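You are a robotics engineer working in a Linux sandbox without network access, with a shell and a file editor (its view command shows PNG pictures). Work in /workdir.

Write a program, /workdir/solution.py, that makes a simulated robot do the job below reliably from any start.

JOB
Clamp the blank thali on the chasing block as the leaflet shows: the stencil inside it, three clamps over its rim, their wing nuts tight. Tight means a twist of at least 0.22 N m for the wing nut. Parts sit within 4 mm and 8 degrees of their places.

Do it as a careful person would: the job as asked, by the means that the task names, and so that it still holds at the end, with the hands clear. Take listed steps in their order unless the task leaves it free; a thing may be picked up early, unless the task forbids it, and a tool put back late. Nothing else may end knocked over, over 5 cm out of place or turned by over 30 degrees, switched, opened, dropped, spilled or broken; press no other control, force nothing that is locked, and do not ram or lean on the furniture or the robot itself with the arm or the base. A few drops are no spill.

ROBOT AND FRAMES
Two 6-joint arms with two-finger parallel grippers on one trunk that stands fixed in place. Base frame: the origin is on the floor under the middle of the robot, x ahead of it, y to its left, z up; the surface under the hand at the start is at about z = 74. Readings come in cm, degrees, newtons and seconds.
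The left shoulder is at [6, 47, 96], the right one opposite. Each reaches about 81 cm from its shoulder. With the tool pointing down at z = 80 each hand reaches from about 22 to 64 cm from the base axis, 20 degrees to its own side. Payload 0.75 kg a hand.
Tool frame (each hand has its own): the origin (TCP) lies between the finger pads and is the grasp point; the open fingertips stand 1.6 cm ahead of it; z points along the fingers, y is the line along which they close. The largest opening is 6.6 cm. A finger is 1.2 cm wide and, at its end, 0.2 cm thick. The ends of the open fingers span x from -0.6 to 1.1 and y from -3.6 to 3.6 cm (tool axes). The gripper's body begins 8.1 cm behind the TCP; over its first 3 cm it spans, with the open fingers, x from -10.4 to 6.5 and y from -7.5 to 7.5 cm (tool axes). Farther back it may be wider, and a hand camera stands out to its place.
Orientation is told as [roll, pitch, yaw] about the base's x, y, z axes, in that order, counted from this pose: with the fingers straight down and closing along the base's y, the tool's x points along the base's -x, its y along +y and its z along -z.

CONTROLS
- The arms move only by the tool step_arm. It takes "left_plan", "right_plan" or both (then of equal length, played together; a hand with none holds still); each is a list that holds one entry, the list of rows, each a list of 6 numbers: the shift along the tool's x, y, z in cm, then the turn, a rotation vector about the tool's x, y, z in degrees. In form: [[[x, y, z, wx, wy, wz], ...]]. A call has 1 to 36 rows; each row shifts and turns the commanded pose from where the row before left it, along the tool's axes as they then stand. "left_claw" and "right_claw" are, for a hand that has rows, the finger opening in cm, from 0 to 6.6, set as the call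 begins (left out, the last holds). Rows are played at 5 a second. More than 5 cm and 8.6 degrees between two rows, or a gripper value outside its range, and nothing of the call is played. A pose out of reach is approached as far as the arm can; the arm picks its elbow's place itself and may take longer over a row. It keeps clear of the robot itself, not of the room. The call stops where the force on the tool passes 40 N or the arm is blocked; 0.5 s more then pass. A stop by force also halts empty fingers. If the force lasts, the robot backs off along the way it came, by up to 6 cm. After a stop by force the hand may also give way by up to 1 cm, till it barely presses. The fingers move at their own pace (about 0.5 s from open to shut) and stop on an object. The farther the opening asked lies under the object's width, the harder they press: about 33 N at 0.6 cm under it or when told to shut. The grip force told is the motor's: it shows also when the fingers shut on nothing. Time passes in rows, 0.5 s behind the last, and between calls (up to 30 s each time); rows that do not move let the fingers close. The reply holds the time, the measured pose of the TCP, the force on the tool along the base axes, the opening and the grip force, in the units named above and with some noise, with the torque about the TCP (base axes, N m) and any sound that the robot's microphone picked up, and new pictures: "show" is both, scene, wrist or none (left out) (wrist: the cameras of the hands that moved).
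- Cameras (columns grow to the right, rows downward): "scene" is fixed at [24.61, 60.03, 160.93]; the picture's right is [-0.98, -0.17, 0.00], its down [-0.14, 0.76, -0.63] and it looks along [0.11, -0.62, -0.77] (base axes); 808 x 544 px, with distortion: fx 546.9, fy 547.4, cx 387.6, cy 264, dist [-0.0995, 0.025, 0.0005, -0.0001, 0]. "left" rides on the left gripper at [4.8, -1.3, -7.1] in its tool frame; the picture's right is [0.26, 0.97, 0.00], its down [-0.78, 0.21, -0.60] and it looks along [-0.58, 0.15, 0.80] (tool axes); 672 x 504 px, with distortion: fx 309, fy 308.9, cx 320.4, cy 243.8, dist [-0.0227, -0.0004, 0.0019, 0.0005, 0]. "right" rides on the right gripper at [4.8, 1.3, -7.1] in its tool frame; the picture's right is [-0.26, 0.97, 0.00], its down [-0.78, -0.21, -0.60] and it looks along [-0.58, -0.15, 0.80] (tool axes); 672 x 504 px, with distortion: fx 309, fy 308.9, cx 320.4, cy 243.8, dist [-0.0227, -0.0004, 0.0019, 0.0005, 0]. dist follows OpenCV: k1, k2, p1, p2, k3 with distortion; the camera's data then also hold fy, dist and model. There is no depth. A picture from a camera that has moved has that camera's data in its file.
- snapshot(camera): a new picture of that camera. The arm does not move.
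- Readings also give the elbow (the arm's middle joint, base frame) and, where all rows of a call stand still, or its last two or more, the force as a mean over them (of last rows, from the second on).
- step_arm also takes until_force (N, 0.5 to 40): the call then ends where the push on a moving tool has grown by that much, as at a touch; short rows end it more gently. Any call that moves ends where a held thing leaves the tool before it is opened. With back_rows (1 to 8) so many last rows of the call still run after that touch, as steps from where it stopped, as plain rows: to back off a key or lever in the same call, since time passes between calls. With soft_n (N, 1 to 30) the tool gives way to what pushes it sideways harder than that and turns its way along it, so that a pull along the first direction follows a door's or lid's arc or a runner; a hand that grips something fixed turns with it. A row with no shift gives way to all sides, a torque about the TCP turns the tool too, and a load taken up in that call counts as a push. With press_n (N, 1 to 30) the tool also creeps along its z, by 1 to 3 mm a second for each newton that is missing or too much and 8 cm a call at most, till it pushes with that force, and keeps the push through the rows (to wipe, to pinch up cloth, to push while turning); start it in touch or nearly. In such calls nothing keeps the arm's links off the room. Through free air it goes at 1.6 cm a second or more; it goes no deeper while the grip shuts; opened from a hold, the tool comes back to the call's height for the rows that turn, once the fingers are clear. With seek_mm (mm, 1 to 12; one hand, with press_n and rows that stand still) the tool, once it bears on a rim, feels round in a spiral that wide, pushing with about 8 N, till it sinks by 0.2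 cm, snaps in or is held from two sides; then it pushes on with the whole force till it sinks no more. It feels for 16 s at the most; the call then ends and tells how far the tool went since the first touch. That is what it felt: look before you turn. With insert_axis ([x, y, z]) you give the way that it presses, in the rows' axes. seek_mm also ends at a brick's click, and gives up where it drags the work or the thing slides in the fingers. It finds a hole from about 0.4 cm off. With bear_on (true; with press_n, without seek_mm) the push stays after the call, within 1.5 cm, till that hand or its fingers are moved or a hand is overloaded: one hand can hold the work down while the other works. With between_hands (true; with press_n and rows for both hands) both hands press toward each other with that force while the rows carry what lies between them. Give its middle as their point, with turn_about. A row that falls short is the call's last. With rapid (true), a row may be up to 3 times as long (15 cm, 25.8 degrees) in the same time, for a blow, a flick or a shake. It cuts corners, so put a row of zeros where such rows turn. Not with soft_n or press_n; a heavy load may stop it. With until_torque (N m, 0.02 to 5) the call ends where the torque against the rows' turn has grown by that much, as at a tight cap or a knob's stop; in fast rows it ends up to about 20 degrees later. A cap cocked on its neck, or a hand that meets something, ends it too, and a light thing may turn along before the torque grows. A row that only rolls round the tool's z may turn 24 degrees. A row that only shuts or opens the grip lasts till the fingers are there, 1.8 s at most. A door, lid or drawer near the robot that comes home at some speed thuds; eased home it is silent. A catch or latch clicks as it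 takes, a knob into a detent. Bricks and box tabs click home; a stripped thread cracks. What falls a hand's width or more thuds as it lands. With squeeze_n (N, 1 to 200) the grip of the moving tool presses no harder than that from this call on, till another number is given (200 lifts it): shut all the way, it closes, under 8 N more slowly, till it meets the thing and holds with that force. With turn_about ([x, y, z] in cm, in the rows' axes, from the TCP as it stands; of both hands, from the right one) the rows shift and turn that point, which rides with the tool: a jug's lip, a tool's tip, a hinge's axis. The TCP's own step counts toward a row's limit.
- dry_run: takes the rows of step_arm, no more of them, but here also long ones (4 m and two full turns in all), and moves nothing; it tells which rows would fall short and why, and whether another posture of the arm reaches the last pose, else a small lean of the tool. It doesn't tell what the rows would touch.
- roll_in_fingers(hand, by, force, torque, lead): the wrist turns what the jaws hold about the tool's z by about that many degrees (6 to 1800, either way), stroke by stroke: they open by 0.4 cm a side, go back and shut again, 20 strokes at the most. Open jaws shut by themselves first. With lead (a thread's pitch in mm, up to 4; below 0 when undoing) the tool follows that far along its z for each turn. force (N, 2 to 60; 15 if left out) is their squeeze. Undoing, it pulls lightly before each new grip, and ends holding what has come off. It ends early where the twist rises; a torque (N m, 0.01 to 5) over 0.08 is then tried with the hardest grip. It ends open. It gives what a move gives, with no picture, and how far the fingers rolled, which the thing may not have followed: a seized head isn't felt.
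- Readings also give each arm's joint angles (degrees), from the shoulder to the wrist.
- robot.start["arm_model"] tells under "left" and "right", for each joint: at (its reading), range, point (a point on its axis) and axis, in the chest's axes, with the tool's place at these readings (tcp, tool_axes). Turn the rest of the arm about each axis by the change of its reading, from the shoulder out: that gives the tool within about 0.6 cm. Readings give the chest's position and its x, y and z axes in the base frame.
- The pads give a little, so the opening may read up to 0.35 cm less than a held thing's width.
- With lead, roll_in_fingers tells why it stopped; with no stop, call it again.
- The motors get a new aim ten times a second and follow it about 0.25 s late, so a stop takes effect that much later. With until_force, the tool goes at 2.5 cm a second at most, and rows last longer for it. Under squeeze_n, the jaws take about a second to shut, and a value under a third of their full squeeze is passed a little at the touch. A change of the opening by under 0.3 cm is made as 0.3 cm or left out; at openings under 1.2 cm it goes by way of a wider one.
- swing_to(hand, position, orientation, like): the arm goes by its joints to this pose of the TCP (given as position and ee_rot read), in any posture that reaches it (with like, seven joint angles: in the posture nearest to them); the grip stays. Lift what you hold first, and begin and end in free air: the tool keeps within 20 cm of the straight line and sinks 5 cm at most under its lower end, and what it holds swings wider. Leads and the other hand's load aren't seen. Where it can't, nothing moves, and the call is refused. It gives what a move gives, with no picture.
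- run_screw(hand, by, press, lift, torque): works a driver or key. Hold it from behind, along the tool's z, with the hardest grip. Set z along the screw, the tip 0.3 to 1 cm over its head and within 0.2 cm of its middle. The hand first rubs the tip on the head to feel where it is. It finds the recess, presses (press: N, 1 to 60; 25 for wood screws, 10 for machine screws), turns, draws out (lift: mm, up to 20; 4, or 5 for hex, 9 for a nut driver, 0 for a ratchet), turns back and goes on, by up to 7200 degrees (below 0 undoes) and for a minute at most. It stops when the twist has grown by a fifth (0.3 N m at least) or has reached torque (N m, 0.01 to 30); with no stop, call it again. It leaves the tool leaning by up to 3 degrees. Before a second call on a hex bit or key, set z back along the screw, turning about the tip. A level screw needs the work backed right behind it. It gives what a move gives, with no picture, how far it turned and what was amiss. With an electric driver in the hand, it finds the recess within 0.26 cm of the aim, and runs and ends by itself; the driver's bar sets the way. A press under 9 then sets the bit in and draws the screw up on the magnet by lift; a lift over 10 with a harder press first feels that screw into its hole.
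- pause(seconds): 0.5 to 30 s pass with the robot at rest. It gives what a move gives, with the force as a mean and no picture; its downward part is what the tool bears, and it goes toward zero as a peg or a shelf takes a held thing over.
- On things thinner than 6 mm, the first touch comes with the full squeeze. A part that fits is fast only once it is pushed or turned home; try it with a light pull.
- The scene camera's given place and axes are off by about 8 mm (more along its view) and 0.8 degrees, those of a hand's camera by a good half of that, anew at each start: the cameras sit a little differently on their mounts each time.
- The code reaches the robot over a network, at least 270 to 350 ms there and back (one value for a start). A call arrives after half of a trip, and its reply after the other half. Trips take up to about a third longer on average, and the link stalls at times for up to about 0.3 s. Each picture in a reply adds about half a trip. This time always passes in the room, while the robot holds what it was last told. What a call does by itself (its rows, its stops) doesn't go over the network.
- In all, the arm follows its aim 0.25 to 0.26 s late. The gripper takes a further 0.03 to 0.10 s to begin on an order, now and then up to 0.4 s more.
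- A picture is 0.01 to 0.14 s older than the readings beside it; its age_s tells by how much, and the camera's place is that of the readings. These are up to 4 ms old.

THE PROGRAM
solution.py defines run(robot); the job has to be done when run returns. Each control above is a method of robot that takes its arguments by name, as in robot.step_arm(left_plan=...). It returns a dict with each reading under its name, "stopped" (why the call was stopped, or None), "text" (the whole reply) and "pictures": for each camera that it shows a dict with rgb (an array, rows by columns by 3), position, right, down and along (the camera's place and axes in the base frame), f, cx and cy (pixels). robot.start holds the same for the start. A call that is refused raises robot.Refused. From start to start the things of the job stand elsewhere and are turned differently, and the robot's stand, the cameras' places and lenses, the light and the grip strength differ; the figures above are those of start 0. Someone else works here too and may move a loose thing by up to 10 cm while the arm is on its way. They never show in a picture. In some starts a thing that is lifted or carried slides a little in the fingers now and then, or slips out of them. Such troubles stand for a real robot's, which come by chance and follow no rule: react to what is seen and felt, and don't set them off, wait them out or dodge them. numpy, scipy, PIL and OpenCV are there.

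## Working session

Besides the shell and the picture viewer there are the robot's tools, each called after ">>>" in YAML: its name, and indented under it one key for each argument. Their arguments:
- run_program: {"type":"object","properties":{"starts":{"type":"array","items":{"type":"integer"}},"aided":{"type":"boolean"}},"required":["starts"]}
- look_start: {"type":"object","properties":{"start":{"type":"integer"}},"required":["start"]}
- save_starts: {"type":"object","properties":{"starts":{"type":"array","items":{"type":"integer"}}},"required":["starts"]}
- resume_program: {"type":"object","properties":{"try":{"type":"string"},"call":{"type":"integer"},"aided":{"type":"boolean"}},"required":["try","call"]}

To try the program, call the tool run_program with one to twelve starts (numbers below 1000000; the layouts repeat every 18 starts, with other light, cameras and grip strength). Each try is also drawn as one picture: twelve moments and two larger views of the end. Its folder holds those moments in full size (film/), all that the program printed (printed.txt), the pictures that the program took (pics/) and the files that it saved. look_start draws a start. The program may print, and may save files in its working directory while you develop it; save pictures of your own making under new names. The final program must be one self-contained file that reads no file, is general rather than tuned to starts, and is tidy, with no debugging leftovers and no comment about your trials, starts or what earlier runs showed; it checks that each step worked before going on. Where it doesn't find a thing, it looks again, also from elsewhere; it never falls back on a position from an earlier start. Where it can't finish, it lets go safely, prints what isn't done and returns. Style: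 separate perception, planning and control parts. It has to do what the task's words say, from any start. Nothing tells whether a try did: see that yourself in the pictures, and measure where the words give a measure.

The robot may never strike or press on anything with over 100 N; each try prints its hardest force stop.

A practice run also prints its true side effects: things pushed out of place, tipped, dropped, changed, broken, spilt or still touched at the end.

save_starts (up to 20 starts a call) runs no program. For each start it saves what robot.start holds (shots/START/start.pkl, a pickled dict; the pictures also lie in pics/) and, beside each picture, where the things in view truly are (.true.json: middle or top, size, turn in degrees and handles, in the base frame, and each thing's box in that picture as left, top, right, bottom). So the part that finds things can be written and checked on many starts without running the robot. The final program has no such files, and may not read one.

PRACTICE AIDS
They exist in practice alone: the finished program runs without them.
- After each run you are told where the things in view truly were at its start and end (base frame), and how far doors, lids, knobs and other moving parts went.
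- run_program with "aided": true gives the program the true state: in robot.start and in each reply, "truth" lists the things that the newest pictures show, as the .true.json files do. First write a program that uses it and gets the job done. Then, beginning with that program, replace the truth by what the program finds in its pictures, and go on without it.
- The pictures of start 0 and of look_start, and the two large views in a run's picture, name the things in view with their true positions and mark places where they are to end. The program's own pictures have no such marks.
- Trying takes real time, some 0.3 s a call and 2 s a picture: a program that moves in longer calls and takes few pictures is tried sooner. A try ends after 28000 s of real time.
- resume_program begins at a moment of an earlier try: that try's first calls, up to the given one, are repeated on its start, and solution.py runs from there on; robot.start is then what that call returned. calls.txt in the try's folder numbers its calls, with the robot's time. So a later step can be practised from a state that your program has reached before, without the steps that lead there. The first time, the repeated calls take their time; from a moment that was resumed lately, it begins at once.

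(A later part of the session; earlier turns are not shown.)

```bash
cd /workdir && cat src/d_perception.py src/e_finding.py
```

```text
# ======================================================================================
# Perception: edge fitting
# ======================================================================================

def picture_pose(picture):
    axes = np.c_[picture['right'], picture['down'], picture['along']]
    return frame(Rotation.from_matrix(axes).as_matrix(), picture['position'])


def contrast(change):
    """Strength of a change of log colour; hue counts for more than brightness."""
    grey = change.mean(-1, keepdims=True)
    return np.sqrt(grey[..., 0] ** 2 + 3 * ((change - grey) ** 2).sum(-1))


def edge_weight(strength):
    return np.clip((strength - .03) / .12, 0, 1)


def edge_maps(image, spread):
    """Blurred edge evidence for each of eight directions."""
    dx, dy = (cv2.Sobel(image, -1, *order, ksize=3) / 4 for order in ((1, 0), (0, 1)))
    angles = np.arange(8, dtype=np.float32) * np.float32(np.pi / 8)
    maps = np.array([contrast(dx * np.cos(a) + dy * np.sin(a)) for a in angles])
    maps = (edge_weight(maps) * (maps > .88 * maps.max(0))).astype(np.float32)
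    disc = cv2.getStructuringElement(cv2.MORPH_ELLIPSE, (2 * spread + 1,) * 2)
    maps = np.array([cv2.GaussianBlur(cv2.dilate(m, disc), (0, 0), .7 * spread) for m in maps])
    return maps - .5 * maps.mean(0)


def edge_direction(tangent):
    return np.round(np.arctan2(tangent[..., 0], -tangent[..., 1]) * 8 / np.pi).astype(int) % 8


class View:
    """A picture with its lens, its pose, and the mask of what the fingers hide."""

    def __init__(self, picture, pose, cast=0.):
        self.rgb, self.pose, self.cast = np.asarray(picture['rgb']), pose, cast
        self.focal = np.array([picture['f'], picture.get('fy', picture['f'])])
        self.centre = np.array([picture['cx'], picture['cy']])
        self.lens = np.array(picture.get('dist', np.zeros(5)), float)
        self.hidden = np.zeros(self.rgb.shape[:2], np.uint8)

    @cached_property
    def image(self):
        return cv2.GaussianBlur(np.log(self.rgb.astype(np.float32) + 25), (0, 0), .7)

    @cached_property
    def tones(self):
        """Red over green, green over blue and brightness, less the camera's cast."""
        r, g, b = np.moveaxis(cv2.GaussianBlur(np.log(self.rgb.astype(np.float32) + 12), (0, 0), 1.2), -1, 0)
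        return np.stack([r - g, g - b, (r + g + b) / 3], -1) - np.float32(self.cast)

    def pixels(self, points):
        """Where points, given in the camera's frame, show."""
        x = np.clip(points[..., :2] / np.maximum(points[..., 2:], .3), -20, 20)
        r = np.minimum((x * x).sum(-1, keepdims=True), 4)
        k1, k2, p1, p2, _ = self.lens
        p = np.array([p2, p1])
        return (x * (1 + k1 * r + k2 * r * r + 2 * (x @ p)[..., None]) + r * p) * self.focal + self.centre

    def project(self, points):
        return self.pixels(apply(inv(self.pose), points))

    def cells(self, pixels):
        """Rows and columns of pixels, and whether they are in plain view."""
        size = np.array(self.hidden.shape[::-1])
        inside = ((pixels > 3) & (pixels < size - 4)).all(-1)
        column, row = np.moveaxis(np.where(inside[..., None], pixels, 0).round().astype(int), -1, 0)
        return row, column, inside & (self.hidden[row, column] == 0)

    def silhouette(self, shape, pose, grow=0):
        mask = np.zeros_like(self.hidden)
        for solid in shape.solids:
            cv2.fillConvexPoly(mask, cv2.convexHull(self.project(apply(pose, solid)).round().astype(np.int32)), 1)
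        return cv2.dilate(mask, np.ones((2 * grow + 1,) * 2, np.uint8))

    def edges(self, shape, pose, others):
        """The shape's edge points that neither it nor the other (shape, pose) things hide."""
        points, tangents = shape.edges(spot(inv(pose) @ self.pose))
        seen = apply(inv(self.pose) @ pose, points)
        keep = np.flatnonzero((seen[:, 2] > 1) & self.cells(self.pixels(seen))[2])
        for other, place in others:
            keep = keep[~other.hides(spot(inv(place) @ self.pose), apply(inv(place) @ pose, points[keep]))]
        return points[keep], tangents[keep]

    def match(self, pose, points, tangents, reach):
        """For each model point: how far off the picture's edge is, its weight, and the Jacobian."""
        M = inv(self.pose) @ pose
        seen = apply(M, points)
        at = self.pixels(seen)
        slopes = np.stack([(self.pixels(seen + .01 * M[:3, k]) - at) / .01 for k in range(3)], -1)
        along = unit(np.einsum('nij,nj->ni', slopes, tangents))
        across = np.c_[-along[:, 1], along[:, 0]]
        steps = np.arange(-reach - 2, reach + 2.1)
        probes = (at[:, None, None] + steps[:, None, None] * across[:, None, None]
                  + np.array([[-1.5], [0], [1.5]]) * along[:, None, None]).astype(np.float32)
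        colours = cv2.remap(self.image, probes.reshape(len(at), -1, 2), None, cv2.INTER_LINEAR,
                            borderMode=cv2.BORDER_REPLICATE).reshape(len(at), -1, 3, 3).mean(2)
        strength = contrast(colours[:, 2:] - colours[:, :-2])
        inner, steps = strength[:, 1:-1], steps[2:-2]
        merit = ((inner >= strength[:, :-2]) & (inner >= strength[:, 2:])) * np.sqrt(inner)
        merit = merit * np.exp(-.7 * (steps / reach) ** 2)
        i, j = np.arange(len(at)), merit.argmax(1)
        a, b, c = strength[i, j], strength[i, j + 1], strength[i, j + 2]
        miss = steps[j] + np.clip(.5 * (a - c) / np.minimum(a - 2 * b + c, -1e-6), -.5, .5)
        pull = np.einsum('nij,ni->nj', slopes, across)
        return miss, edge_weight(b) * (merit[i, j] > 0), np.c_[pull, np.radians(np.cross(points, pull))], across


@dataclass
class Fit:
    pose: np.ndarray
    quality: float = 0.
    count: int = 0
    information: np.ndarray = field(default_factory=lambda: np.zeros((6, 6)))


def fit(views, shape, pose, reaches=(8, 5, 3, 2, 2), slack=(1, 8), others=(), prior=None):
    """Pull the shape's edges onto those of the pictures. Slack is the doubt about the prior pose."""
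    size = 6 + 2 * len(views)
    drift = np.full(size - 6, 1.5 if len(views) > 1 else .01)
    stiffness = np.r_[np.broadcast_to(np.reshape(slack, (2, -1)), (2, 3)).ravel(), drift] ** -2.
    prior = pose if prior is None else prior
    for reach in reaches:
        rows = []
        for k, view in enumerate(views):
            points, tangents = view.edges(shape, pose, others)
            if len(points):
                miss, weight, J, across = view.match(pose, points, tangents, reach)
                rows.append(np.c_[miss, weight, J, np.kron(np.eye(len(views))[k], across)])
        if not rows:
            return Fit(pose)
        rows = np.concatenate(rows)
        miss, weight, J = rows[:, 0], rows[:, 1], rows[:, 2:]
        strayed, x = np.r_[untwist(inv(prior) @ pose), 0 * drift], np.zeros(size)
        for scale in (1, .6, .35, .25):
            weighted = J.T * weight / (1 + ((miss - J @ x) / max(.6, scale * reach)) ** 2) ** 2
            x = np.linalg.solve(weighted @ J + np.diag(stiffness), weighted @ miss - stiffness * strayed)
        pose = pose @ twist(x[:6])
    quality = (weight * np.exp(-.5 * (miss - J @ x) ** 2)).sum() / (len(miss) + 5)
    return Fit(pose, quality, len(miss), (weighted @ J)[:6, :6])


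def best(fits):
    return max(fits, key=lambda f: f.quality)


def distinct(poses, scores, count, shape, apart):
    """The best poses, leaving out those that hardly differ from a better one."""
    marks = apply(poses, shape.middle + corners(*[(-1, 1)] * 3) * np.ptp(shape.vertices, axis=0) / 3)
    scores, chosen = scores.copy(), []
    while len(chosen) < count and np.isfinite(scores).any():
        chosen.append(scores.argmax())
        scores[norm(marks - marks[chosen[-1]], axis=-1).mean(-1) < apart] = -np.inf
    return poses[chosen]


def search(view, shape, poses, count, apart, spread=3, others=()):
    """Those of many similar poses whose edges agree best with the picture."""
    typical = poses[len(poses) // 2]
    points, tangents = shape.edges(spot(inv(typical) @ view.pose))
    for other, place in others:
        keep = ~other.hides(spot(inv(place) @ view.pose), apply(inv(place) @ typical, points))
        points, tangents = points[keep], tangents[keep]
    every = len(points) // 200 + 1
    maps, scores = edge_maps(view.image, spread), []
    for M in np.array_split(inv(view.pose) @ poses, len(poses) // 2000 + 1):
        at = view.pixels(apply(M, points[::every]))
        ahead = view.pixels(apply(M, (points + .05 * tangents)[::every]))
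        row, column, shown = view.cells(at)
        scores.append((maps[edge_direction(ahead - at), row, column] * shown).sum(1) / (shown.sum(1) + 20))
    return distinct(poses, np.concatenate(scores), count, shape, apart)


# ======================================================================================
# Perception: calibration
# ======================================================================================

def camera_mount(pictures, nominal):
    """The camera's true pose on the tool, from how the open fingers show in several pictures."""
    view = View(dict(pictures[0], rgb=np.max([p['rgb'] for p in pictures], 0)), nominal)
    fingers = finger_shape(OPEN)
    guesses = search(view, fingers, shift(*grid(span(1.5, .1), span(1.5, .1), span(2.4, .3))), 6, .25)
    found = best(fit([view], fingers, guess, slack=(1, .7)) for guess in guesses)
    return inv(found.pose) @ nominal, found.quality


def block_in(view, guess, doubt):
    """Search a picture for the block, which stands within about so many cm of the guess."""
    step = np.clip(doubt / 20, .5, 1)
    places = guess @ shift(*grid(span(doubt, step), span(doubt, step), span(3, 1.5)))
    rims = [fit([view], BLOCK_RIMS, place, (16, 12, 8, 5, 3, 2), (3, 5))
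            for place in search(view, BLOCK_RIMS, places, 8, 2., spread=4)]
    rim = max(rims, key=lambda f: f.quality * min(f.count, 150)).pose
    turns = rim @ rot('z', np.arange(-60, 60, 4))
    scores = np.array([fit([view], BLOCK, turned, (6,), (.1, 2)).quality for turned in turns])
    return best(fit([view], BLOCK, turned, slack=(1, 4)) for turned in distinct(turns, scores, 4, BLOCK, 1.))


class Calibration:
    """Kalman filter over both arms' joint errors and the block's place, fed by sightings of the block."""
    ARM = {'left': 0, 'right': 8}

    def __init__(self):
        self.state = np.r_[np.zeros(16), 0, 0, TABLE_HEIGHT + BOARD_HEIGHT, 0]
        self.doubt = np.diag(np.r_[[1, 1, 1.5, 3.5, 3.5, 4, .7, .7] * 2, 100, 100, .3, 100] ** 2)
        self.mount = {}

    def offsets(self, side):
        return self.state[self.ARM[side]:][:6]

    def camera_on_tool(self, side, state=None):
        errors = (self.state if state is None else state)[self.ARM[side]:]
        return rot('x', errors[6]) @ rot('y', errors[7]) @ self.mount[side]

    def camera(self, side, joints, state=None):
        errors = (self.state if state is None else state)[self.ARM[side]:]
        return forward(side, joints + errors[:6]) @ self.camera_on_tool(side, state)

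    def block(self, state=None):
        x, y, z, turn = (self.state if state is None else state)[16:]
        return shift(x, y, z) @ rot('z', turn)

    def block_moved(self, pose, distance, angle):
        self.state[[16, 17, 19]] = *pose[:2, 3], self.state[19] + wrap(yaw(pose) - self.state[19])
        self.doubt[[16, 17, 19], [16, 17, 19]] += np.array([distance, distance, angle]) ** 2

    def update(self, side, joints, seen, information):
        """Take in the block's pose as the camera saw it."""
        def miss(state):
            return untwist(inv(seen) @ inv(self.camera(side, joints, state)) @ self.block(state))

        _, shake = jacobian(lambda x: untwist(inv(seen) @ twist(x) @ seen), np.zeros(6))
        noise = inv(.1 * information + 1e-4 * np.eye(6)) + shake @ np.diag([.06] * 3 + [.15] * 3) ** 2 @ shake.T
        state = self.state
        for _ in range(3):
            error, J = jacobian(miss, state)
            error = error + J @ (self.state - state)
            spread = J @ self.doubt @ J.T + noise
            surprise = error @ np.linalg.solve(spread, error)
            if surprise > 40:
                self.block_moved(self.block(), .3, 1.5)
                spread = J @ self.doubt @ J.T + noise * surprise / 20
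            gain = self.doubt @ J.T @ inv(spread)
            state = self.state - gain @ error
        self.state, self.doubt = state, self.doubt - gain @ spread @ gain.T
# ======================================================================================
# Perception: finding the things on the table
# ======================================================================================

def colour_cast(views):
    """How far a camera's picture of the felt is from the felt's known tone."""
    tones = np.concatenate([v.tones[::3, ::3].reshape(-1, 3) + v.cast for v in views])
    return np.median(tones[FELT.likeness(tones) > .3], 0) - (*FELT.hue, 4.5)


class TableMap:
    """The table from above: how well each spot has shown a colour, over several views."""
    CELL = .25

    def __init__(self, views, height, others):
        self.x, self.y = np.meshgrid(np.arange(15, 80, self.CELL), np.arange(-66, 60, self.CELL), indexing='ij')
        self.height = height
        points = np.stack([self.x, self.y, np.full(self.x.shape, height)], -1)
        self.samples = []
        for view in views:
            seen = apply(inv(view.pose), points)
            row, column, shown = view.cells(view.pixels(seen))
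            for shape, pose in others:
                shown &= view.silhouette(shape, pose, 2)[row, column] == 0
            steep = (view.pose[2, 3] - height) / norm(seen, axis=-1)
            self.samples.append((view.tones[row, column], shown * (seen[..., 2] > 1) * steep ** 4))

    def likeness(self, colour):
        weight = sum(w for _, w in self.samples)
        return sum(colour.likeness(tones) * w for tones, w in self.samples) / (weight + .05)

    def peaks(self, colour, radius, count, surround=1.):
        """Best places and scores for a blob of this colour and size."""
        likeness = self.likeness(colour)
        x, y = np.meshgrid(*[span(2 * radius, self.CELL)] * 2)
        inner, outer = np.hypot(x, y) < radius, np.abs(np.hypot(x, y) - 1.75 * radius) < .25 * radius
        score = cv2.filter2D(likeness, -1, inner / inner.sum() - surround * outer / outer.sum())
        found = []
        for _ in range(count):
            i = np.unravel_index(score.argmax(), score.shape)
            found.append((np.array([self.x[i], self.y[i], self.height]), score[i]))
            score[np.hypot(self.x - self.x[i], self.y - self.y[i]) < 1.9 * radius] = -1
        return found


def find_board(views, block):
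    """The board's pose: the felt's outline first, then its edges in all views."""
    others = [(BLOCK, block)]
    table = TableMap(views, block[2, 3], others)
    felt = cv2.morphologyEx((table.likeness(FELT) > .5).astype(np.uint8), cv2.MORPH_OPEN, np.ones((4, 4))) > 0
    felt &= np.hypot(table.x - block[0, 3], table.y - block[1, 3]) < 52
    (x, y), (a, b), angle = cv2.minAreaRect(np.c_[table.x[felt], table.y[felt]].astype(np.float32))
    guess = shift(x, y, block[2, 3]) @ rot('z', wrap(angle + 90 * (a > b), 180))
    return best(fit(views, BOARD, guess, reaches, ((2, 2, .02), (.02, .02, 3)), others)
                for reaches in ((16, 10, 6, 4, 3), (6, 4, 3)))


class Templates:
    """A small part's look from every side, for finding its pose without a guess."""
    SCALE, DISTANCE, HALF = 8, 16., 42

    def __init__(self, shape):
        k = np.arange(190) + .5
        sides = spot(rot('z', 137.508 * k) @ rot('y', arccos(1 - 2 * k / len(k))), UP)
        backdrop = np.c_[np.stack(grid(span(3.6, .2), span(3.6, .2)), -1), np.full(37 * 37, self.DISTANCE)]
        rolls = rot('z', np.arange(0, 360, 12))
        records = []
        for M in shift(z=self.DISTANCE) @ swing(sides, -UP) @ shift(*-shape.middle):
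            inside = backdrop[shape.hides(spot(inv(M)), apply(inv(M), 2 * backdrop))]
            poses = rolls @ shift(*-inside[:, :2].mean(0)) @ M
            points, tangents = shape.edges(spot(inv(M)))
            some = np.linspace(0, len(points) - 1, 64).astype(int)
            at, ahead = (self.flat(apply(poses, p[some])) for p in (points, points + .05 * tangents))
            body = inside[np.linspace(0, len(inside) - 1, 32).astype(int)] - (*inside[:, :2].mean(0), 0)
            records.append((poses, self.index(at) + edge_direction(ahead - at) * (2 * self.HALF + 1) ** 2,
                            self.index(self.flat(apply(rolls, body))), np.full(len(rolls), .04 * len(inside))))
        self.poses, self.edges, self.bodies, self.areas = map(np.concatenate, zip(*records))

    def flat(self, points):
        return points[..., :2] / points[..., 2:] * self.DISTANCE * self.SCALE

    def index(self, at):
        at = at.round().astype(np.int32) + self.HALF
        return at[..., 1] * (2 * self.HALF + 1) + at[..., 0]

    def guesses(self, view, place, colour):
        """Poses and scores for a part whose blob has its middle at the place."""
        axes = view.pose @ swing(UP, spot(inv(view.pose), place))
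        distance = norm(place - spot(view.pose))
        x, y = np.meshgrid(*[np.arange(-self.HALF, self.HALF + 1) / self.SCALE] * 2)
        at = view.project(apply(axes, np.stack([x, y, np.full(x.shape, distance)], -1)))
        shown = view.cells(at)[2]
        patch, tones = (cv2.remap(image, at.astype(np.float32), None, cv2.INTER_LINEAR, borderMode=cv2.BORDER_REPLICATE)
                        for image in (view.image, view.tones))
        edges, blob = (edge_maps(patch, 2) * shown).ravel(), colour.likeness(tones) * shown
        area = blob[np.hypot(x, y) < 3.2].sum() / self.SCALE ** 2
        steps = np.stack(grid(span(6, 2), span(6, 2)), -1)
        scores = []
        for offset in self.index(steps) - self.index(np.zeros(2)):
            shared = blob.ravel()[self.bodies + offset].mean(1) * self.areas
            scores.append(edges[self.edges + offset].mean(1) + .5 * shared / (self.areas + area - shared))
        moves = steps[np.argmax(scores, 0)] / self.SCALE
        return axes @ shift(*moves.T, distance - self.DISTANCE) @ self.poses, np.max(scores, 0)


templates_of = cache(Templates)


def blob_middle(views, place, colour):
    """The point that the views' blobs of this colour, near the place, agree on."""
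    A, b = .03 * np.eye(3), .03 * place
    for view in views:
        likeness = colour.likeness(view.tones) * (view.hidden == 0)
        scale = view.focal[0] / norm(place - spot(view.pose))
        likeness = cv2.morphologyEx(likeness, cv2.MORPH_OPEN, np.ones((int(.4 * scale) + 1,) * 2))
        rows, columns = np.nonzero(likeness > .3)
        at = view.project(place[None])[0]
        for _ in range(5):
            w = likeness[rows, columns] * (np.hypot(columns - at[0], rows - at[1]) < 3.2 * scale)
            at = (np.array([columns @ w, rows @ w]) + at) / (w.sum() + 1)
        ray = unit(view.pose[:3, :3] @ np.r_[(at - view.centre) / view.focal, 1])
        across = np.eye(3) - np.outer(ray, ray)
        A, b = A + across, b + across @ spot(view.pose)
    return np.linalg.solve(A, b)


def coverage(views, shape, pose, colour):
    """The share of the shape's outline that shows its colour."""
    inside = [colour.likeness(v.tones[(v.silhouette(shape, pose) > 0) & (v.hidden == 0)]) for v in views]
    return sum(x.sum() for x in inside) / (sum(len(x) for x in inside) + 20)


def gap_under(shape, pose, others):
    return min(other.distance(apply(inv(place) @ pose, shape.points)).min() for other, place in others)


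def grounded(shape, pose, others):
    """The pose raised or lowered a little, so that the part touches what it lies on."""
    return shift(z=-np.clip(gap_under(shape, pose, others), -.3, .3)) @ pose


def plausibility(views, kind, pose, others):
    """Near one if a part in this pose shows its colour and rests on something."""
    gap = gap_under(kind.shape, pose, others)
    return min(1., .4 + coverage(views, kind.shape, pose, kind.colour)) / (1 + 4 * max(abs(gap) - .25, 0) ** 2)


def small_part_in(views, kind, place, others):
    """A clamp's or nut's pose, from two or more close views of the place."""
    def ranked(guesses, reaches, slack, hiding):
        fits = [fit(views, kind.shape, guess, reaches, slack, hiding) for guess in guesses]
        for f in fits:
            f.quality *= plausibility(views, kind, f.pose, others)
        order = np.array([f.quality for f in fits])
        return distinct(np.array([f.pose for f in fits]), order, 4, kind.shape, .3), best(fits)

    place = blob_middle(views, place, kind.colour)
    near = [(shape, pose) for shape, pose in others if shape.distance(spot(inv(pose), place)[None])[0] < 6]
    templates = templates_of(kind.shape)
    guesses = [distinct(*templates.guesses(view, place, kind.colour), 12, kind.shape, .6) for view in views[-3:]]
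    rough, _ = ranked(np.concatenate(guesses), (10, 6, 4), (.8, 15), ())
    rough, _ = ranked([pose @ T for pose in rough[:3] for T in (np.eye(4), *kind.lookalikes)], (10, 6, 4), (.8, 15), near)
    return ranked(rough, (6, 4, 3, 2, 2), (.5, 10), near)[1]


def disc_in(views, kind, place, others):
    """The pose of the thali or the stencil, which lies about flat near the place."""
    turns = np.arange(0, LEAF_PITCH, 3) if kind is STENCILS else [0]
    x, y, z, turn = grid(span(2.4, .3), span(2.4, .3), span(1.2, 1.2) - 1, turns)
    poses = shift(*place) @ shift(x, y, z) @ rot('z', turn)
    guesses = np.concatenate([search(view, kind.shape, poses, 3, .6) for view in views[-2:]])
    found = best(fit(views, kind.shape, guess, (12, 8, 5, 3, 2, 2), (1, 5), others) for guess in guesses)
    found.quality *= min(1., .4 + coverage(views, kind.shape, found.pose, kind.colour))
    return found


def held_part_in(view, kind, tool, grip, others):
    """The pose of a part in the fingers, where it may have slid or swung from the known grip."""
    pivot = shift(FINGER_MIDDLE, 0, FINGER_TIP - .6)
    x, z, pitch, lean = grid(span(.8, .2), span(.8, .2), span(40 if kind.small else 12, 4), span(12, 6))
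    grips = pivot @ shift(x, 0, z) @ rot('y', pitch) @ rot('x', lean) @ inv(pivot) @ grip
    kept = fit([view], kind.shape, tool @ grip, (6, 4, 3, 2, 2), (.3, 5), others)
    if kept.quality > .68:
        return kept
    moved = best(fit([view], kind.shape, guess, (6, 4, 3, 2, 2), (.3, 6), others)
                 for guess in search(view, kind.shape, tool @ grips, 8, .25))
    return moved if moved.quality > kept.quality + .03 else kept


def held_block(start, holds, tools):
    """Where the block has got to, told by the two hands that hold it."""
    tip = (FINGER_MIDDLE, 0, FINGER_TIP - .5)
    was, now = spot(start @ np.array(holds), tip), spot(np.array(tools), tip)
    turn = bearing(now[1] - now[0]) - bearing(was[1] - was[0])
    return shift(*now.mean(0)[:2]) @ rot('z', turn) @ shift(*-was.mean(0)[:2]) @ start


@dataclass(eq=False)
class Part:
    kind: Kind
    pose: np.ndarray
    stud: int = None
    tight: bool = False

    @property
    def middle(self):
        return spot(self.pose, self.kind.shape.middle)


class Scene:
    """What is known of the table. Loose parts have poses in the base frame, mounted ones in the block's."""

    def __init__(self, calibration):
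        self.calibration, self.board, self.home = calibration, None, None
        self.loose, self.mounted = [], []

    @property
    def block(self):
        return self.calibration.block()

    @property
    def turned(self):
        return yaw(inv(self.home) @ self.block)

    def on_block(self, kind):
        return [part for part in self.mounted if part.kind is kind]

    def nut_on(self, stud):
        return next((nut for nut in self.on_block(NUTS) if nut.stud == stud), None)

    def free_studs(self, kind):
        taken = [part.stud for part in self.on_block(kind)]
        return [stud for stud in (range(3) if kind.small else [None]) if stud not in taken]

    def missing(self, kind):
        return kind.count - sum(part.kind is kind for part in self.loose + self.mounted)

    def work(self, but=None):
        """The block and what it carries, as (shape, pose) things."""
        return [(BLOCK, self.block)] + [(p.kind.shape, self.block @ p.pose) for p in self.mounted if p is not but]

    def table(self, but=None):
        return [(TABLE, self.board), (BOARD, self.board)] + [(p.kind.shape, p.pose) for p in self.loose if p is not but]

    def solids(self, but=None):
        return self.work(but) + self.table(but)

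    def bounds(self):
        return [(ROOM, np.eye(4)), (UNSEEN, np.eye(4)) if self.board is None else (LEAFLET_ZONE, self.board)]

    def hazards(self):
        """What to stay clear of on the way, wherever the loose parts may have got to."""
        return self.bounds() + ([] if self.board is None else [(CLUTTER, self.board), *self.solids()])

    def candidates(self, views, kind):
        """Likely places of further parts of a kind, on the table or on the block; the best first."""
        known = [(p.kind.shape, p.pose) for p in self.loose]
        beside = TableMap(views, self.board[2, 3] + (.6 if kind.small else .8), known + self.work())
        upon = TableMap(views, self.block[2, 3] + 5.8, known + self.work()[1 + len(self.mounted[:2]):])
        places = beside.peaks(kind.colour, kind.radius, 10, 1 if kind.small else .3)
        places += [(place, .8 * score) for place, score in upon.peaks(kind.colour, kind.radius, 10, 1 if kind.small else .3)
                   if norm((place - spot(self.block))[:2]) < BLOCK_RADIUS]
        return [place for place, score in sorted(places, key=lambda p: -p[1])
                if score > .12 and place[0] > 17.5 and spot(inv(self.board), place)[0] < 19]
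```

```bash
cd /workdir && cat src/f_planning.py src/g_tasks.py src/h_control.py
```

```text
# ======================================================================================
# Planning: room, postures and paths
# ======================================================================================

JOINT_LOW = np.array([-120, -60, 35, -165, 18, -168])
JOINT_HIGH = np.array([120, 64, 160, 165, 119, 168])
JOINT_EASE = np.array([10, 8, 16, 30, 22, 20])


def strain(arm, tools, start=0., haste=0.):
    """Zero for an easy posture, growing toward the joints' limits, infinite beyond them.
    With haste, each degree of travel from the start counts that much."""
    q = inverse(arm.side, tools)
    margin = np.minimum(q - arm.offsets - JOINT_LOW, JOINT_HIGH + arm.offsets - q) / JOINT_EASE
    cramp = np.where((margin > 0).all(-1), (np.maximum(1 - margin, 0) ** 2).sum(-1), np.inf)
    return cramp + haste * norm(q - start, axis=-1)


def clearance(things, tools, balls):
    """The least room left round the balls, for each of the tool's poses."""
    points = apply(tools, balls[..., :3])
    room = np.min([shape.distance(apply(inv(pose), points.reshape(-1, 3))) for shape, pose in things], 0)
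    return (room.reshape(points.shape[:-1]) - balls[..., 3]).min(-1)


def cheapest(costs, penalty, batch=150):
    """Index and total of the least cost plus penalty; the penalty is slow to work out, and never negative."""
    order = np.argsort(costs)[:np.isfinite(costs).sum()]
    choice, least = None, np.inf
    for start in range(0, len(order), batch):
        some = order[start:start + batch]
        if costs[some[0]] >= least:
            break
        totals = costs[some] + penalty(some)
        if totals.min() < least:
            choice, least = some[totals.argmin()], totals.min()
    return choice, least


def crowding(room, wish):
    return np.where(room > 0, np.maximum(1 - room / wish, 0) ** 2, np.inf)


def viewpoint(arm, things, target, distance, slant=0., unlike=()):
    """A tool pose whose camera sees the target between the open fingers, from about so far off the vertical."""
    sight = unit(spot(inv(arm.mount), (.9, 0, FINGER_TIP)))
    heading, lean, roll, scale = grid(np.arange(0, 360, 30), np.arange(0, 61, 12), np.arange(0, 360, 20), (1, 1.25))
    cameras = (shift(*target) @ rot('z', heading) @ rot('y', 180 + lean) @ rot('z', roll)
               @ shift(z=-distance * scale) @ swing(sight, UP))
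    tools = cameras @ inv(arm.mount)
    costs = strain(arm, tools, arm.joints, 1 / 150) + ((lean - slant) / 25) ** 2 + 3 * (scale - 1)
    for eye in unlike:
        costs += 4 * np.maximum(1 - arccos(unit(spot(cameras) - target) @ unit(eye - target)) / 45, 0)
    balls = hand_balls(arm.side, OPEN)
    choice, _ = cheapest(costs, lambda i: crowding(clearance(things, tools[i], balls) - 1.2, 2))
    if choice is None:
        raise Trouble('no place to look from')
    return tools[choice]


def paced(side, path, speed):
    """Resample a joint path into rows that start and end gently, at up to so many cm a row."""
    steps = untwist(inv(forward(side, path[:-1])) @ forward(side, path[1:]))
    length = np.maximum(norm(steps[:, :3], axis=1) / speed, norm(steps[:, 3:], axis=1) / 6.5)
    length = np.r_[0, np.cumsum(length + 1e-6)]
    n = int(length[-1]) + 3
    pace = np.minimum(np.minimum(np.arange(1, n + 1) / 2, np.arange(n, 0, -1) ** 1.5 / 6), 1)
    return np.stack([np.interp(np.cumsum(pace) / pace.sum() * length[-1], length, joint) for joint in path.T], 1)


def route(side, start, goal, things, balls):
    """A joint path between two free postures, arched by the shoulder as high as it has to be."""
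    t = np.linspace(0, 1, 61)[:, None]
    ends = clearance(things, forward(side, np.array([start, goal])), balls)
    wish = np.minimum(1.5, np.minimum(ends[0] - .15 + 12 * t, ends[1] - .15 + 12 * (1 - t)))[:, 0]
    across = np.clip((t - .12) / .76, 0, 1)
    arch = np.clip(np.minimum(t, 1 - t) / .2, 0, 1) * np.array([0, -1, 0, 0, 0, 0])
    for height in (0, 3, 6, 10, 15, 21, 28, 36):
        path = start + (goal - start) * (across if height else t) + height * arch
        if (clearance(things, forward(side, path), balls) > wish).all():
            return path
    raise Trouble('no free way there')


def straight(side, start, goal, n):
    """Joint angles at n even steps along the straight line between two tool poses."""
    return inverse(side, start @ twist(np.arange(1, n + 1)[:, None] / n * untwist(inv(start) @ goal)))
# ======================================================================================
# Planning: grasps, seats, and strokes that turn the block or a nut
# ======================================================================================

STANDOFF, HANDLE_GAP, HANDLE_RANGE = 5., 3.2, 72


def lean_of(tools):
    return 180 - tilt(tools)


def withdrawn(tools, distance):
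    """Tool poses moved as nearly upward as they can without the fingers crossing what is between them."""
    across = tools[..., :3, 1]
    return frame(np.eye(3), distance * unit(UP - across * across[..., 2:])) @ tools


def pad_margin(points):
    """How far inside the pads' outline points lie, seen along the line on which the fingers close."""
    back = FINGER_TIP - points[..., 2]
    return np.minimum(back, .484 + .2 * back - np.abs(points[..., 0] - FINGER_MIDDLE))


@dataclass
class Grasps:
    """Candidates: the part's pose in the tool's frame, its width there, the opening and the cost."""
    grips: np.ndarray
    widths: np.ndarray
    openings: np.ndarray
    costs: np.ndarray

    def __getitem__(self, i):
        return Grasps(*(np.asarray(values)[i] for values in (self.grips, self.widths, self.openings, self.costs)))


def pinch_grasps(arm, part, pinch, things):
    """The grasps of one pinch that the arm can reach, raised as far as the ground demands."""
    pairs = apply(part.pose, np.array(pinch.pairs, float))
    across = pairs[:, 1] - pairs[:, 0]
    k, pitch, lean, flip, depth, spare = grid(range(len(pairs)), np.arange(0, 360, 6), pinch.leans, (0, 180),
                                              pinch.depths, pinch.spares)
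    tools = (frame(swing(np.eye(3)[1], across)[:, :3, :3], pairs.mean(1))[k] @ rot('y', pitch) @ rot('x', lean)
             @ rot('z', flip) @ shift(-FINGER_MIDDLE, 0, depth - FINGER_TIP))
    costs = pinch.flaw + .4 * (lean != 0) + .8 * (spare < 1) + (lean_of(tools) / 65) ** 2
    costs += strain(arm, tools) + strain(arm, withdrawn(tools, STANDOFF))
    keep = np.isfinite(costs) & (lean_of(tools) < 58)
    pairs, tools, costs, widths = pairs[k][keep], tools[keep], costs[keep], norm(across, axis=1)[k][keep]
    openings = np.minimum(OPEN, widths + spare[keep])
    tips = np.concatenate([finger_balls(gap, (0,)) for gap in (widths, openings)], 1)
    for _ in range(5):
        tools = shift(z=np.clip(-clearance(things, tools, tips), 0, .25)) @ tools
    costs += crowding(pad_margin(apply(inv(tools), pairs)).min(-1) + .12, .75)
    points = apply(inv(tools) @ part.pose, part.kind.shape.points)
    beyond = np.abs(points[..., 1]) - widths[:, None] / 2 - .1 * (FINGER_TIP - points[..., 2])
    costs[((pad_margin(points) > 0) & (beyond > .2) & (beyond < 3)).any(1)] = np.inf
    keep = np.isfinite(costs)
    room = clearance(things, shift(z=.35) @ tools[keep], hand_balls(arm.side, openings[keep]))
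    return inv(tools[keep]) @ part.pose, widths[keep], openings[keep], costs[keep] + 2 * crowding(room - .08, .27)


def grasps_of(arm, part, things, failures):
    """All grasps of a part. Those like one that failed cost more."""
    grasps = Grasps(*map(np.concatenate, zip(*[pinch_grasps(arm, part, p, things) for p in part.kind.pinches])))
    grasps = grasps[np.isfinite(grasps.costs)]
    for failed in failures if len(grasps.costs) else ():
        change = untwist(inv(failed) @ part.pose @ inv(grasps.grips))
        grasps.costs += np.maximum(1 - norm(change[:, :3], axis=1) / 6 - norm(change[:, 3:], axis=1) / 40, 0)
    return grasps


@dataclass
class Transfer:
    """A part's way from where it lies to its seat, or to a handier rest if it has no seat yet."""
    cost: float = np.inf
    arm: object = None
    part: Part = None
    grasp: Grasps = None
    target: np.ndarray = None
    turn: float = 0.
    seated: bool = False
    stud: int = None


def cheapest_release(arm, part, grasps, targets, extras, turns, scene, height, steepest):
    """The best grasp and target. Each target holds once the block has made its turn."""
    holds = inv(grasps.grips)
    i, j = np.nonzero(arccos(-holds[:, :3, 2] @ targets[:, 2, :3].T) < steepest)
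    likely = np.argsort(grasps.costs[i] + extras[j])[:80000]
    i, j = i[likely], j[likely]
    tools = (scene.block @ rot('z', turns) @ targets)[j] @ holds[i]
    costs = grasps.costs[i] + extras[j] + strain(arm, shift(z=height) @ tools)
    costs += strain(arm, tools, inverse(arm.side, part.pose @ holds)[i], 1 / 400)

    def penalty(some):
        balls = hand_balls(arm.side, grasps.openings[i[some]])
        unturned = scene.block @ targets[j[some]] @ holds[i[some]]
        room = np.minimum(clearance(scene.bounds() + scene.table(part), tools[some], balls),
                          clearance(scene.work(part), unturned, balls))
        return 1.5 * crowding(room - .05, .5)

    choice, cost = cheapest(costs, penalty)
    return (None, 0, cost) if choice is None else (grasps[i[choice]], j[choice], cost)


def turn_cost(scene, turns):
    """Turning gets dearer as nuts take the bare studs away."""
    away = np.abs(wrap(scene.turned + turns))
    return (.4 + np.abs(turns) / 200 + 2 * len(scene.on_block(NUTS)) ** 2) * (turns != 0) + away / 400


def seat_choices(arms, scene, kind):
    """The studs, turns of the block and their costs for the next part. The first nut goes on the stud
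    that is hardest to reach, while the other two can still serve as handles."""
    studs = scene.free_studs(kind)
    if kind is not NUTS:
        studs, turns = grid(studs, span(180 if kind.small else 0, 15))
        return studs, turns, turn_cost(scene, turns)
    stud = max(studs, key=lambda k: min(norm(spot(scene.home @ STUDS[k]) - place) for place in SHOULDER.values()))
    turns = np.r_[0, span(HANDLE_RANGE, 12) - scene.turned]
    costs = np.min([fork_costs(arm, scene.block @ rot('z', turns), stud).min(1) for arm in arms], 0)
    return np.full(len(turns), stud), turns, turn_cost(scene, turns) + costs


def plan_mount(arm, part, grasps, scene, studs, turns, extras):
    """The best way to seat a part, on one of these studs with the block turned so far."""
    kind = part.kind
    eye = spot(inv(grasps.grips) @ arm.mount) - spot(inv(grasps.grips), (0, 0, 1))
    awkward = (lean_of(inv(grasps.grips)) / 60) ** 2 + (np.maximum(arccos(unit(eye)[:, 2]) - 45, 0) / 25) ** 2
    grasps = replace(grasps, costs=grasps.costs + awkward)[np.abs(grasps.grips[:, 1, 2]) < .5]
    k, seats = map(np.array, zip(*[(k, seat) for k, stud in enumerate(studs) for seat in kind.seats(stud)]))
    grasp, j, cost = cheapest_release(arm, part, grasps, seats, extras[k], turns[k], scene, kind.entry, 100)
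    return Transfer(cost, arm, part, grasp, seats[j], turns[k[j]], True, studs[k[j]])


def free_spot(arm, part, scene):
    """An empty patch of the felt where the arm has room to lean."""
    x, y = grid(span(11, 1), span(31, 1))
    places = apply(scene.board, np.c_[x, y, 0 * x])
    rack = Shape().solid(corners(*RACK, (0, RACK_HEIGHT)))
    things = scene.bounds() + scene.work() + scene.table(part)[2:] + [(rack, scene.board)]
    room = clearance(things, shift(*places.T), np.array([(0, 0, .5, part.kind.radius + 1.5)]))
    pegs = np.hypot(x + 10, np.maximum(14 - y, 0)) < 4
    reach = norm((places - SHOULDER[arm.side])[:, :2], axis=1)
    return places[np.argmin(3 * crowding(room + 9, 14) + 9 * pegs + ((reach - 46) / 14) ** 2 + (36 / places[:, 0]) ** 2)]


def plan_rest(arm, part, grasps, scene):
    """The best way to lay a part down so that it is easier to seat: upright, or else facing the shoulder."""
    kind, place = part.kind, free_spot(arm, part, scene)
    ups = unit(np.array([*kind.rests, part.pose[2, :3]]))
    k, wobble, turn = grid(range(len(ups)), span(15, 15) * kind.small, np.arange(0, 360, 15))
    poses = rot('z', turn) @ swing(ups, UP)[k] @ rot('x', wobble * (k == 0))
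    poses = shift(*place) @ shift(z=.1 - apply(poses, kind.shape.vertices)[..., 2].min(1)) @ poses
    facing = np.abs(wrap(bearing(poses[:, :2, 2]) - bearing(SHOULDER[arm.side] - place)))
    extras = 4.5 + np.abs(wobble) / 30 + np.where(tilt(poses) < 50, 0, (tilt(poses) / 80) ** 4 + facing / 60)
    targets = inv(scene.block) @ poses
    grasp, j, cost = cheapest_release(arm, part, grasps, targets, extras, 0 * extras, scene, STANDOFF, 55)
    return Transfer(cost, arm, part, grasp, targets[j])


def plan_transfer(arms, parts, scene, failures, rests):
    """The cheapest next move for any of these loose parts, by either hand."""
    plans = [Transfer()]
    for part in parts:
        studs, turns, extras = seat_choices(arms, scene, part.kind)
        for arm in arms:
            grasps = grasps_of(arm, part, scene.bounds() + scene.solids(part), failures)
            if len(grasps.costs):
                plans.append(plan_mount(arm, part, grasps, scene, studs, turns, extras - extras.min()))
                if plans[-1].cost > 4 + grasps.costs.min():
                    plans.append(plan_rest(arm, part, grasps, scene))
                    plans[-1].cost += rests
    return min(plans, key=lambda plan: plan.cost)


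def square_to(tools, wings):
    """The tools rolled the least way that lets the fingers straddle wings of this direction."""
    return tools @ rot('z', wrap(bearing(np.einsum('...ji,j->...i', tools[..., :3, :3], wings)), 180))


def rolled_to(arm, tool, angle):
    return tool @ rot('z', angle - inverse(arm.side, tool)[5])


def handle_holds(scene, stud):
    """Ways to hold the block by a stud's top, or by the body of its nut: tool poses in the block's frame."""
    nut = scene.nut_on(stud)
    heading, lean, flip = grid(np.arange(0, 360, 15), np.arange(0, 41 if nut else 51, 8), (0, 180))
    tools = STUDS[stud] @ rot('z', heading) @ rot('y', lean) @ DOWN
    if nut:
        tools = square_to(tools, nut.pose[:3, 0])
    tools = shift(z=nut.pose[2, 3] + .9 if nut else STUD_TOP - .6) @ tools @ rot('z', flip)
    costs = (lean / 45) ** 2 + (1.5 + 6 * tools[:, 2, 1] ** 2 if nut else 0)
    return tools @ shift(-FINGER_MIDDLE, 0, .5 - FINGER_TIP), costs


def plan_stroke(arms, scene, turn):
    """How far both hands can carry the block round in one go, and how they hold it (in its frame)."""
    steps = np.linspace(0, turn, int(abs(turn) / 5) + 2)[:25]
    blocks = (scene.block @ rot('z', steps))[:, None]
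    options = {}
    for stud in range(3):
        holds, costs = handle_holds(scene, stud)
        for arm in arms:
            along = strain(arm, blocks @ holds) + strain(arm, withdrawn(blocks @ holds, STANDOFF)) + costs
            along = np.maximum.accumulate(along)
            some = np.isfinite(along[1])
            if some.any():
                room = clearance(scene.solids(scene.nut_on(stud))[1:], scene.block @ holds[some], hand_balls(arm.side, HANDLE_GAP))
                along[:, some] += crowding(room + .3, .5)
                options[arm, stud] = holds, along
    ways = [(options[left][1][n].min() + options[right][1][n].min() - .05 * abs(steps[n]) - (steps[n] == turn), n, left, right)
            for n in range(1, len(steps)) for left in options for right in options
            if left[0] is arms[0] and right[0] is arms[1] and left[1] != right[1]]
    for cost, n, left, right in sorted(ways, key=lambda way: way[0]):
        (holds, costs), (others, other_costs) = options[left], options[right]
        pairs = [(*cheapest(other_costs[n] + costs[n, i], lambda some: crowding(clearance(
            [(HAND, holds[i])], others[some], hand_balls(arms[1].side, OPEN)) - 1, 3)), i) for i in np.argsort(costs[n])[:8]]
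        j, total, i = min(pairs, key=lambda pair: pair[1])
        if np.isfinite(total):
            return steps[n], [(left[1], holds[i]), (right[1], others[j])]
    raise Trouble('the hands cannot turn the block')


FORK_LEANS, FORK_HEADINGS = grid(np.arange(0, 37, 3), np.arange(0, 360, 20))
FORK_ATTITUDES = rot('z', FORK_HEADINGS) @ rot('y', FORK_LEANS) @ DOWN


def fork_tools(block, stud, attitude):
    """The tool's pose with the fingers on both sides of a nut's wings."""
    return frame(np.eye(3), spot(block @ STUDS[stud], (0, 0, CLAMP_TOP + 1.7))) @ attitude @ shift(z=.75 - FINGER_TIP)


def fork_costs(arm, blocks, stud):
    """The cost of turning a nut, for each pose of the block and each attitude of the tool."""
    tools = fork_tools(blocks[:, None], stud, FORK_ATTITUDES)
    tools = forward(arm.side, inverse(arm.side, tools) * (1, 1, 1, 1, 1, 0))
    return strain(arm, tools) + strain(arm, shift(z=STANDOFF) @ tools) + (FORK_LEANS / 18) ** 2


def plan_fork(arms, scene, nut):
    """Which hand runs a nut down, the block's turn for that, and the tool's attitude."""
    turns = np.r_[0, span(HANDLE_RANGE, 12) - scene.turned]
    costs = np.array([fork_costs(arm, scene.block @ rot('z', turns), nut.stud) for arm in arms])
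    costs += 2 * turn_cost(scene, turns)[:, None]
    if not np.isfinite(costs.min()):
        raise Trouble('no hand can turn that nut')
    hand, i, k = np.unravel_index(costs.argmin(), costs.shape)
    return arms[hand], turns[i], FORK_ATTITUDES[k]
# ======================================================================================
# Control
# ======================================================================================

class Friction:
    """How far each joint rests from its command: a bias less a half width in its direction of travel."""

    def __init__(self):
        self.state = np.array([[0, .2], [.5, 1.], [.1, .4], [0, .2], [0, .3], [0, .3]])
        self.doubt = np.tile(np.diag([.4, .25]) ** 2, (6, 1, 1))

    def lag(self, direction):
        return self.state[:, 0] - direction * self.state[:, 1]

    def learn(self, lag, direction, travel):
        self.doubt += np.diag([.06 ** 2 + min(travel / 60, .4) ** 2, .03 ** 2])
        for j in np.flatnonzero(direction):
            h = np.array([1, -direction[j]])
            gain = self.doubt[j] @ h / (h @ self.doubt[j] @ h + .16 ** 2)
            self.state[j] += gain * np.clip(lag[j] - h @ self.state[j], -1, 1)
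            self.doubt[j] -= np.outer(gain, h @ self.doubt[j])
        self.state[:, 1] = np.clip(self.state[:, 1], .03, 2)


class Arm:
    """One arm's readings and command. Paths and poses are true ones, with the joint errors taken out."""
    LEAST_STEP = np.array([.04, .04, .06, .1, .1, .3])

    def __init__(self, side, reply, calibration):
        self.side, self.calibration, self.friction = side, calibration, Friction()
        self.read(reply)
        self.aim, self.cast = self.readings, 0.

    def read(self, reply):
        turn = Rotation.from_euler('xyz', reply[self.side + '_ee_rot'], degrees=True).as_matrix()
        self.readings = inverse(self.side, frame(turn @ DOWN[:3, :3], reply[self.side + '_position']))
        self.gap = reply[self.side + '_finger_gap']
        self.torque = np.array(reply[self.side + '_torque'])
        self.picture = (reply.get('pictures') or {}).get(self.side)

    @property
    def offsets(self):
        return self.calibration.offsets(self.side)

    @property
    def mount(self):
        return self.calibration.camera_on_tool(self.side)

    @property
    def joints(self):
        return self.readings + self.offsets

    @property
    def tool(self):
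        return forward(self.side, self.joints)

    def aims(self, path):
        """Commands that make the joints follow the path in spite of friction, and their last directions."""
        at, aim, direction, aims = self.readings, self.aim, np.zeros(6), []
        for goal in path - self.offsets:
            moving = np.abs(goal - at) > self.LEAST_STEP
            direction = np.where(moving, np.sign(goal - at), direction)
            at = np.where(moving, goal, at)
            aim = np.where(moving, goal - self.friction.lag(direction), aim)
            aims.append(aim)
        return np.array(aims), direction

    def rows(self, aims):
        poses = forward(self.side, np.r_[[self.aim], aims])
        return untwist(inv(poses[:-1]) @ poses[1:]).round(5)


def row_load(rows):
    """Each row's size as a share of the largest one allowed."""
    roll_only = (rows[:, :5] == 0).all(1)
    return np.maximum(norm(rows[:, :3], axis=1) / 4.8, norm(rows[:, 3:], axis=1) / np.where(roll_only, 23, 8.3))


class Rig:
    """Both arms, moved through step_arm."""

    def __init__(self, robot):
        self.robot, self.calibration = robot, Calibration()
        self.arms = {side: Arm(side, robot.start, self.calibration) for side in SIDES}
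        for side, arm in self.arms.items():
            self.calibration.mount[side] = inv(arm.tool) @ picture_pose(arm.picture)

    def command(self, aims, claws=None, look=False, **options):
        """Play joint commands ({arm: rows of angles}); tell why the robot stopped short, if it did."""
        loads = np.max([row_load(arm.rows(a)) for arm, a in aims.items()], 0)
        marks = np.concatenate([k + np.linspace(0, 1, int(load * 1.05) + 2)[1:] if load > 1 else [k + 1]
                                for k, load in enumerate(loads)] + [[len(loads)]] * look)
        aims = {arm: np.stack([np.interp(marks, np.arange(len(a) + 1), joint) for joint in np.r_[[arm.aim], a].T], 1)
                for arm, a in aims.items()}
        options.update({arm.side + '_claw': float(np.clip(gap, 0, OPEN)) for arm, gap in (claws or {}).items()})
        for start in range(0, len(marks), 36):
            part = {arm: a[start:start + 36] for arm, a in aims.items()}
            plans = {arm.side + '_plan': [arm.rows(a).tolist()] for arm, a in part.items()}
            show = 'wrist' if look and start + 36 >= len(marks) else 'none'
            try:
                reply = self.robot.step_arm(show=show, **plans, **options)
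            except self.robot.Refused as refusal:
                raise Trouble(f'move refused: {refusal}')
            stop = reply['stopped'] or next((line for line in reply['text'].splitlines() if 'out of reach' in line), None)
            for arm in self.arms.values():
                arm.read(reply)
            for arm, a in part.items():
                arm.aim = arm.readings if stop else a[-1]
            if stop:
                return stop
        return None

    def follow(self, paths, free=True, **options):
        """Move along joint paths ({arm: path}). Moves in free air teach the friction model."""
        plans = {arm: arm.aims(path) for arm, path in paths.items()}
        before = {arm: arm.readings for arm in paths}
        stop = self.command({arm: aims for arm, (aims, _) in plans.items()}, **options)
        if free and not stop:
            for arm, (_, direction) in plans.items():
                arm.friction.learn(arm.readings - arm.aim, direction, norm((arm.readings - before[arm])[:5]))
        return stop

    def line(self, arm, goal, speed=1., **options):
        x = untwist(inv(arm.tool) @ goal)
        n = int(max(norm(x[:3]) / speed, norm(x[3:]) / 5)) + 1
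        path = straight(arm.side, arm.tool, goal, n)
        if path[:, 2].min() < 25 or np.abs(np.diff(np.r_[[arm.joints], path], axis=0)).max() > 40:
            raise Trouble('the arm cannot go straight there')
        return self.follow({arm: path}, **options)

    def settle(self, arm, goal, within=.08, height=.15, tries=7):
        """Correct the tool's pose in free air till it is close enough."""
        for _ in range(tries):
            miss = spot(goal) - spot(arm.tool)
            if norm(miss[:2]) < within and abs(miss[2]) < height and norm(untwist(inv(arm.tool) @ goal)[3:]) < 1.2:
                return
            if self.line(arm, goal):
                return

    def nudge(self, arm, goal):
        """Correct what is left of an error where the fingers may be in touch, without pressing deeper."""
        miss = spot(goal) - spot(arm.tool)
        if norm(miss) > .12:
            self.line(arm, shift(*np.clip(.7 * miss, -.2, .2)) @ goal, free=False)

    def roll(self, arm, degrees, pace, **options):
        """Turn the last joint alone, by so many degrees a row."""
        steps = np.linspace(0, degrees, int(abs(degrees) / pace) + 2)[1:]
        return self.command({arm: arm.aim + np.outer(steps, np.eye(6)[5])}, **options)

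    def relax(self, arms):
        """Take the strain out of arms that have been pushing, so that they stay put when they let go."""
        aims = {arm: np.linspace(arm.aim, arm.readings - arm.friction.lag(0), 4)[1:] for arm in arms}
        return self.command(aims)

    def hold(self, arms, rows=1, **options):
        return self.command({arm: np.tile(arm.aim, (rows, 1)) for arm in arms}, **options)

    def view(self, arm):
        """The arm's newest picture, taken now if its last move brought none."""
        if arm.picture is None:
            self.hold([arm], look=True)
        return self.posed(arm, arm.picture, arm.readings, arm.gap)

    def posed(self, arm, picture, readings, gap):
        view = View(picture, self.calibration.camera(arm.side, readings), arm.cast)
        view.hidden = view.silhouette(finger_shape(gap), view.pose @ inv(self.calibration.mount[arm.side]), 4)
        return view
```

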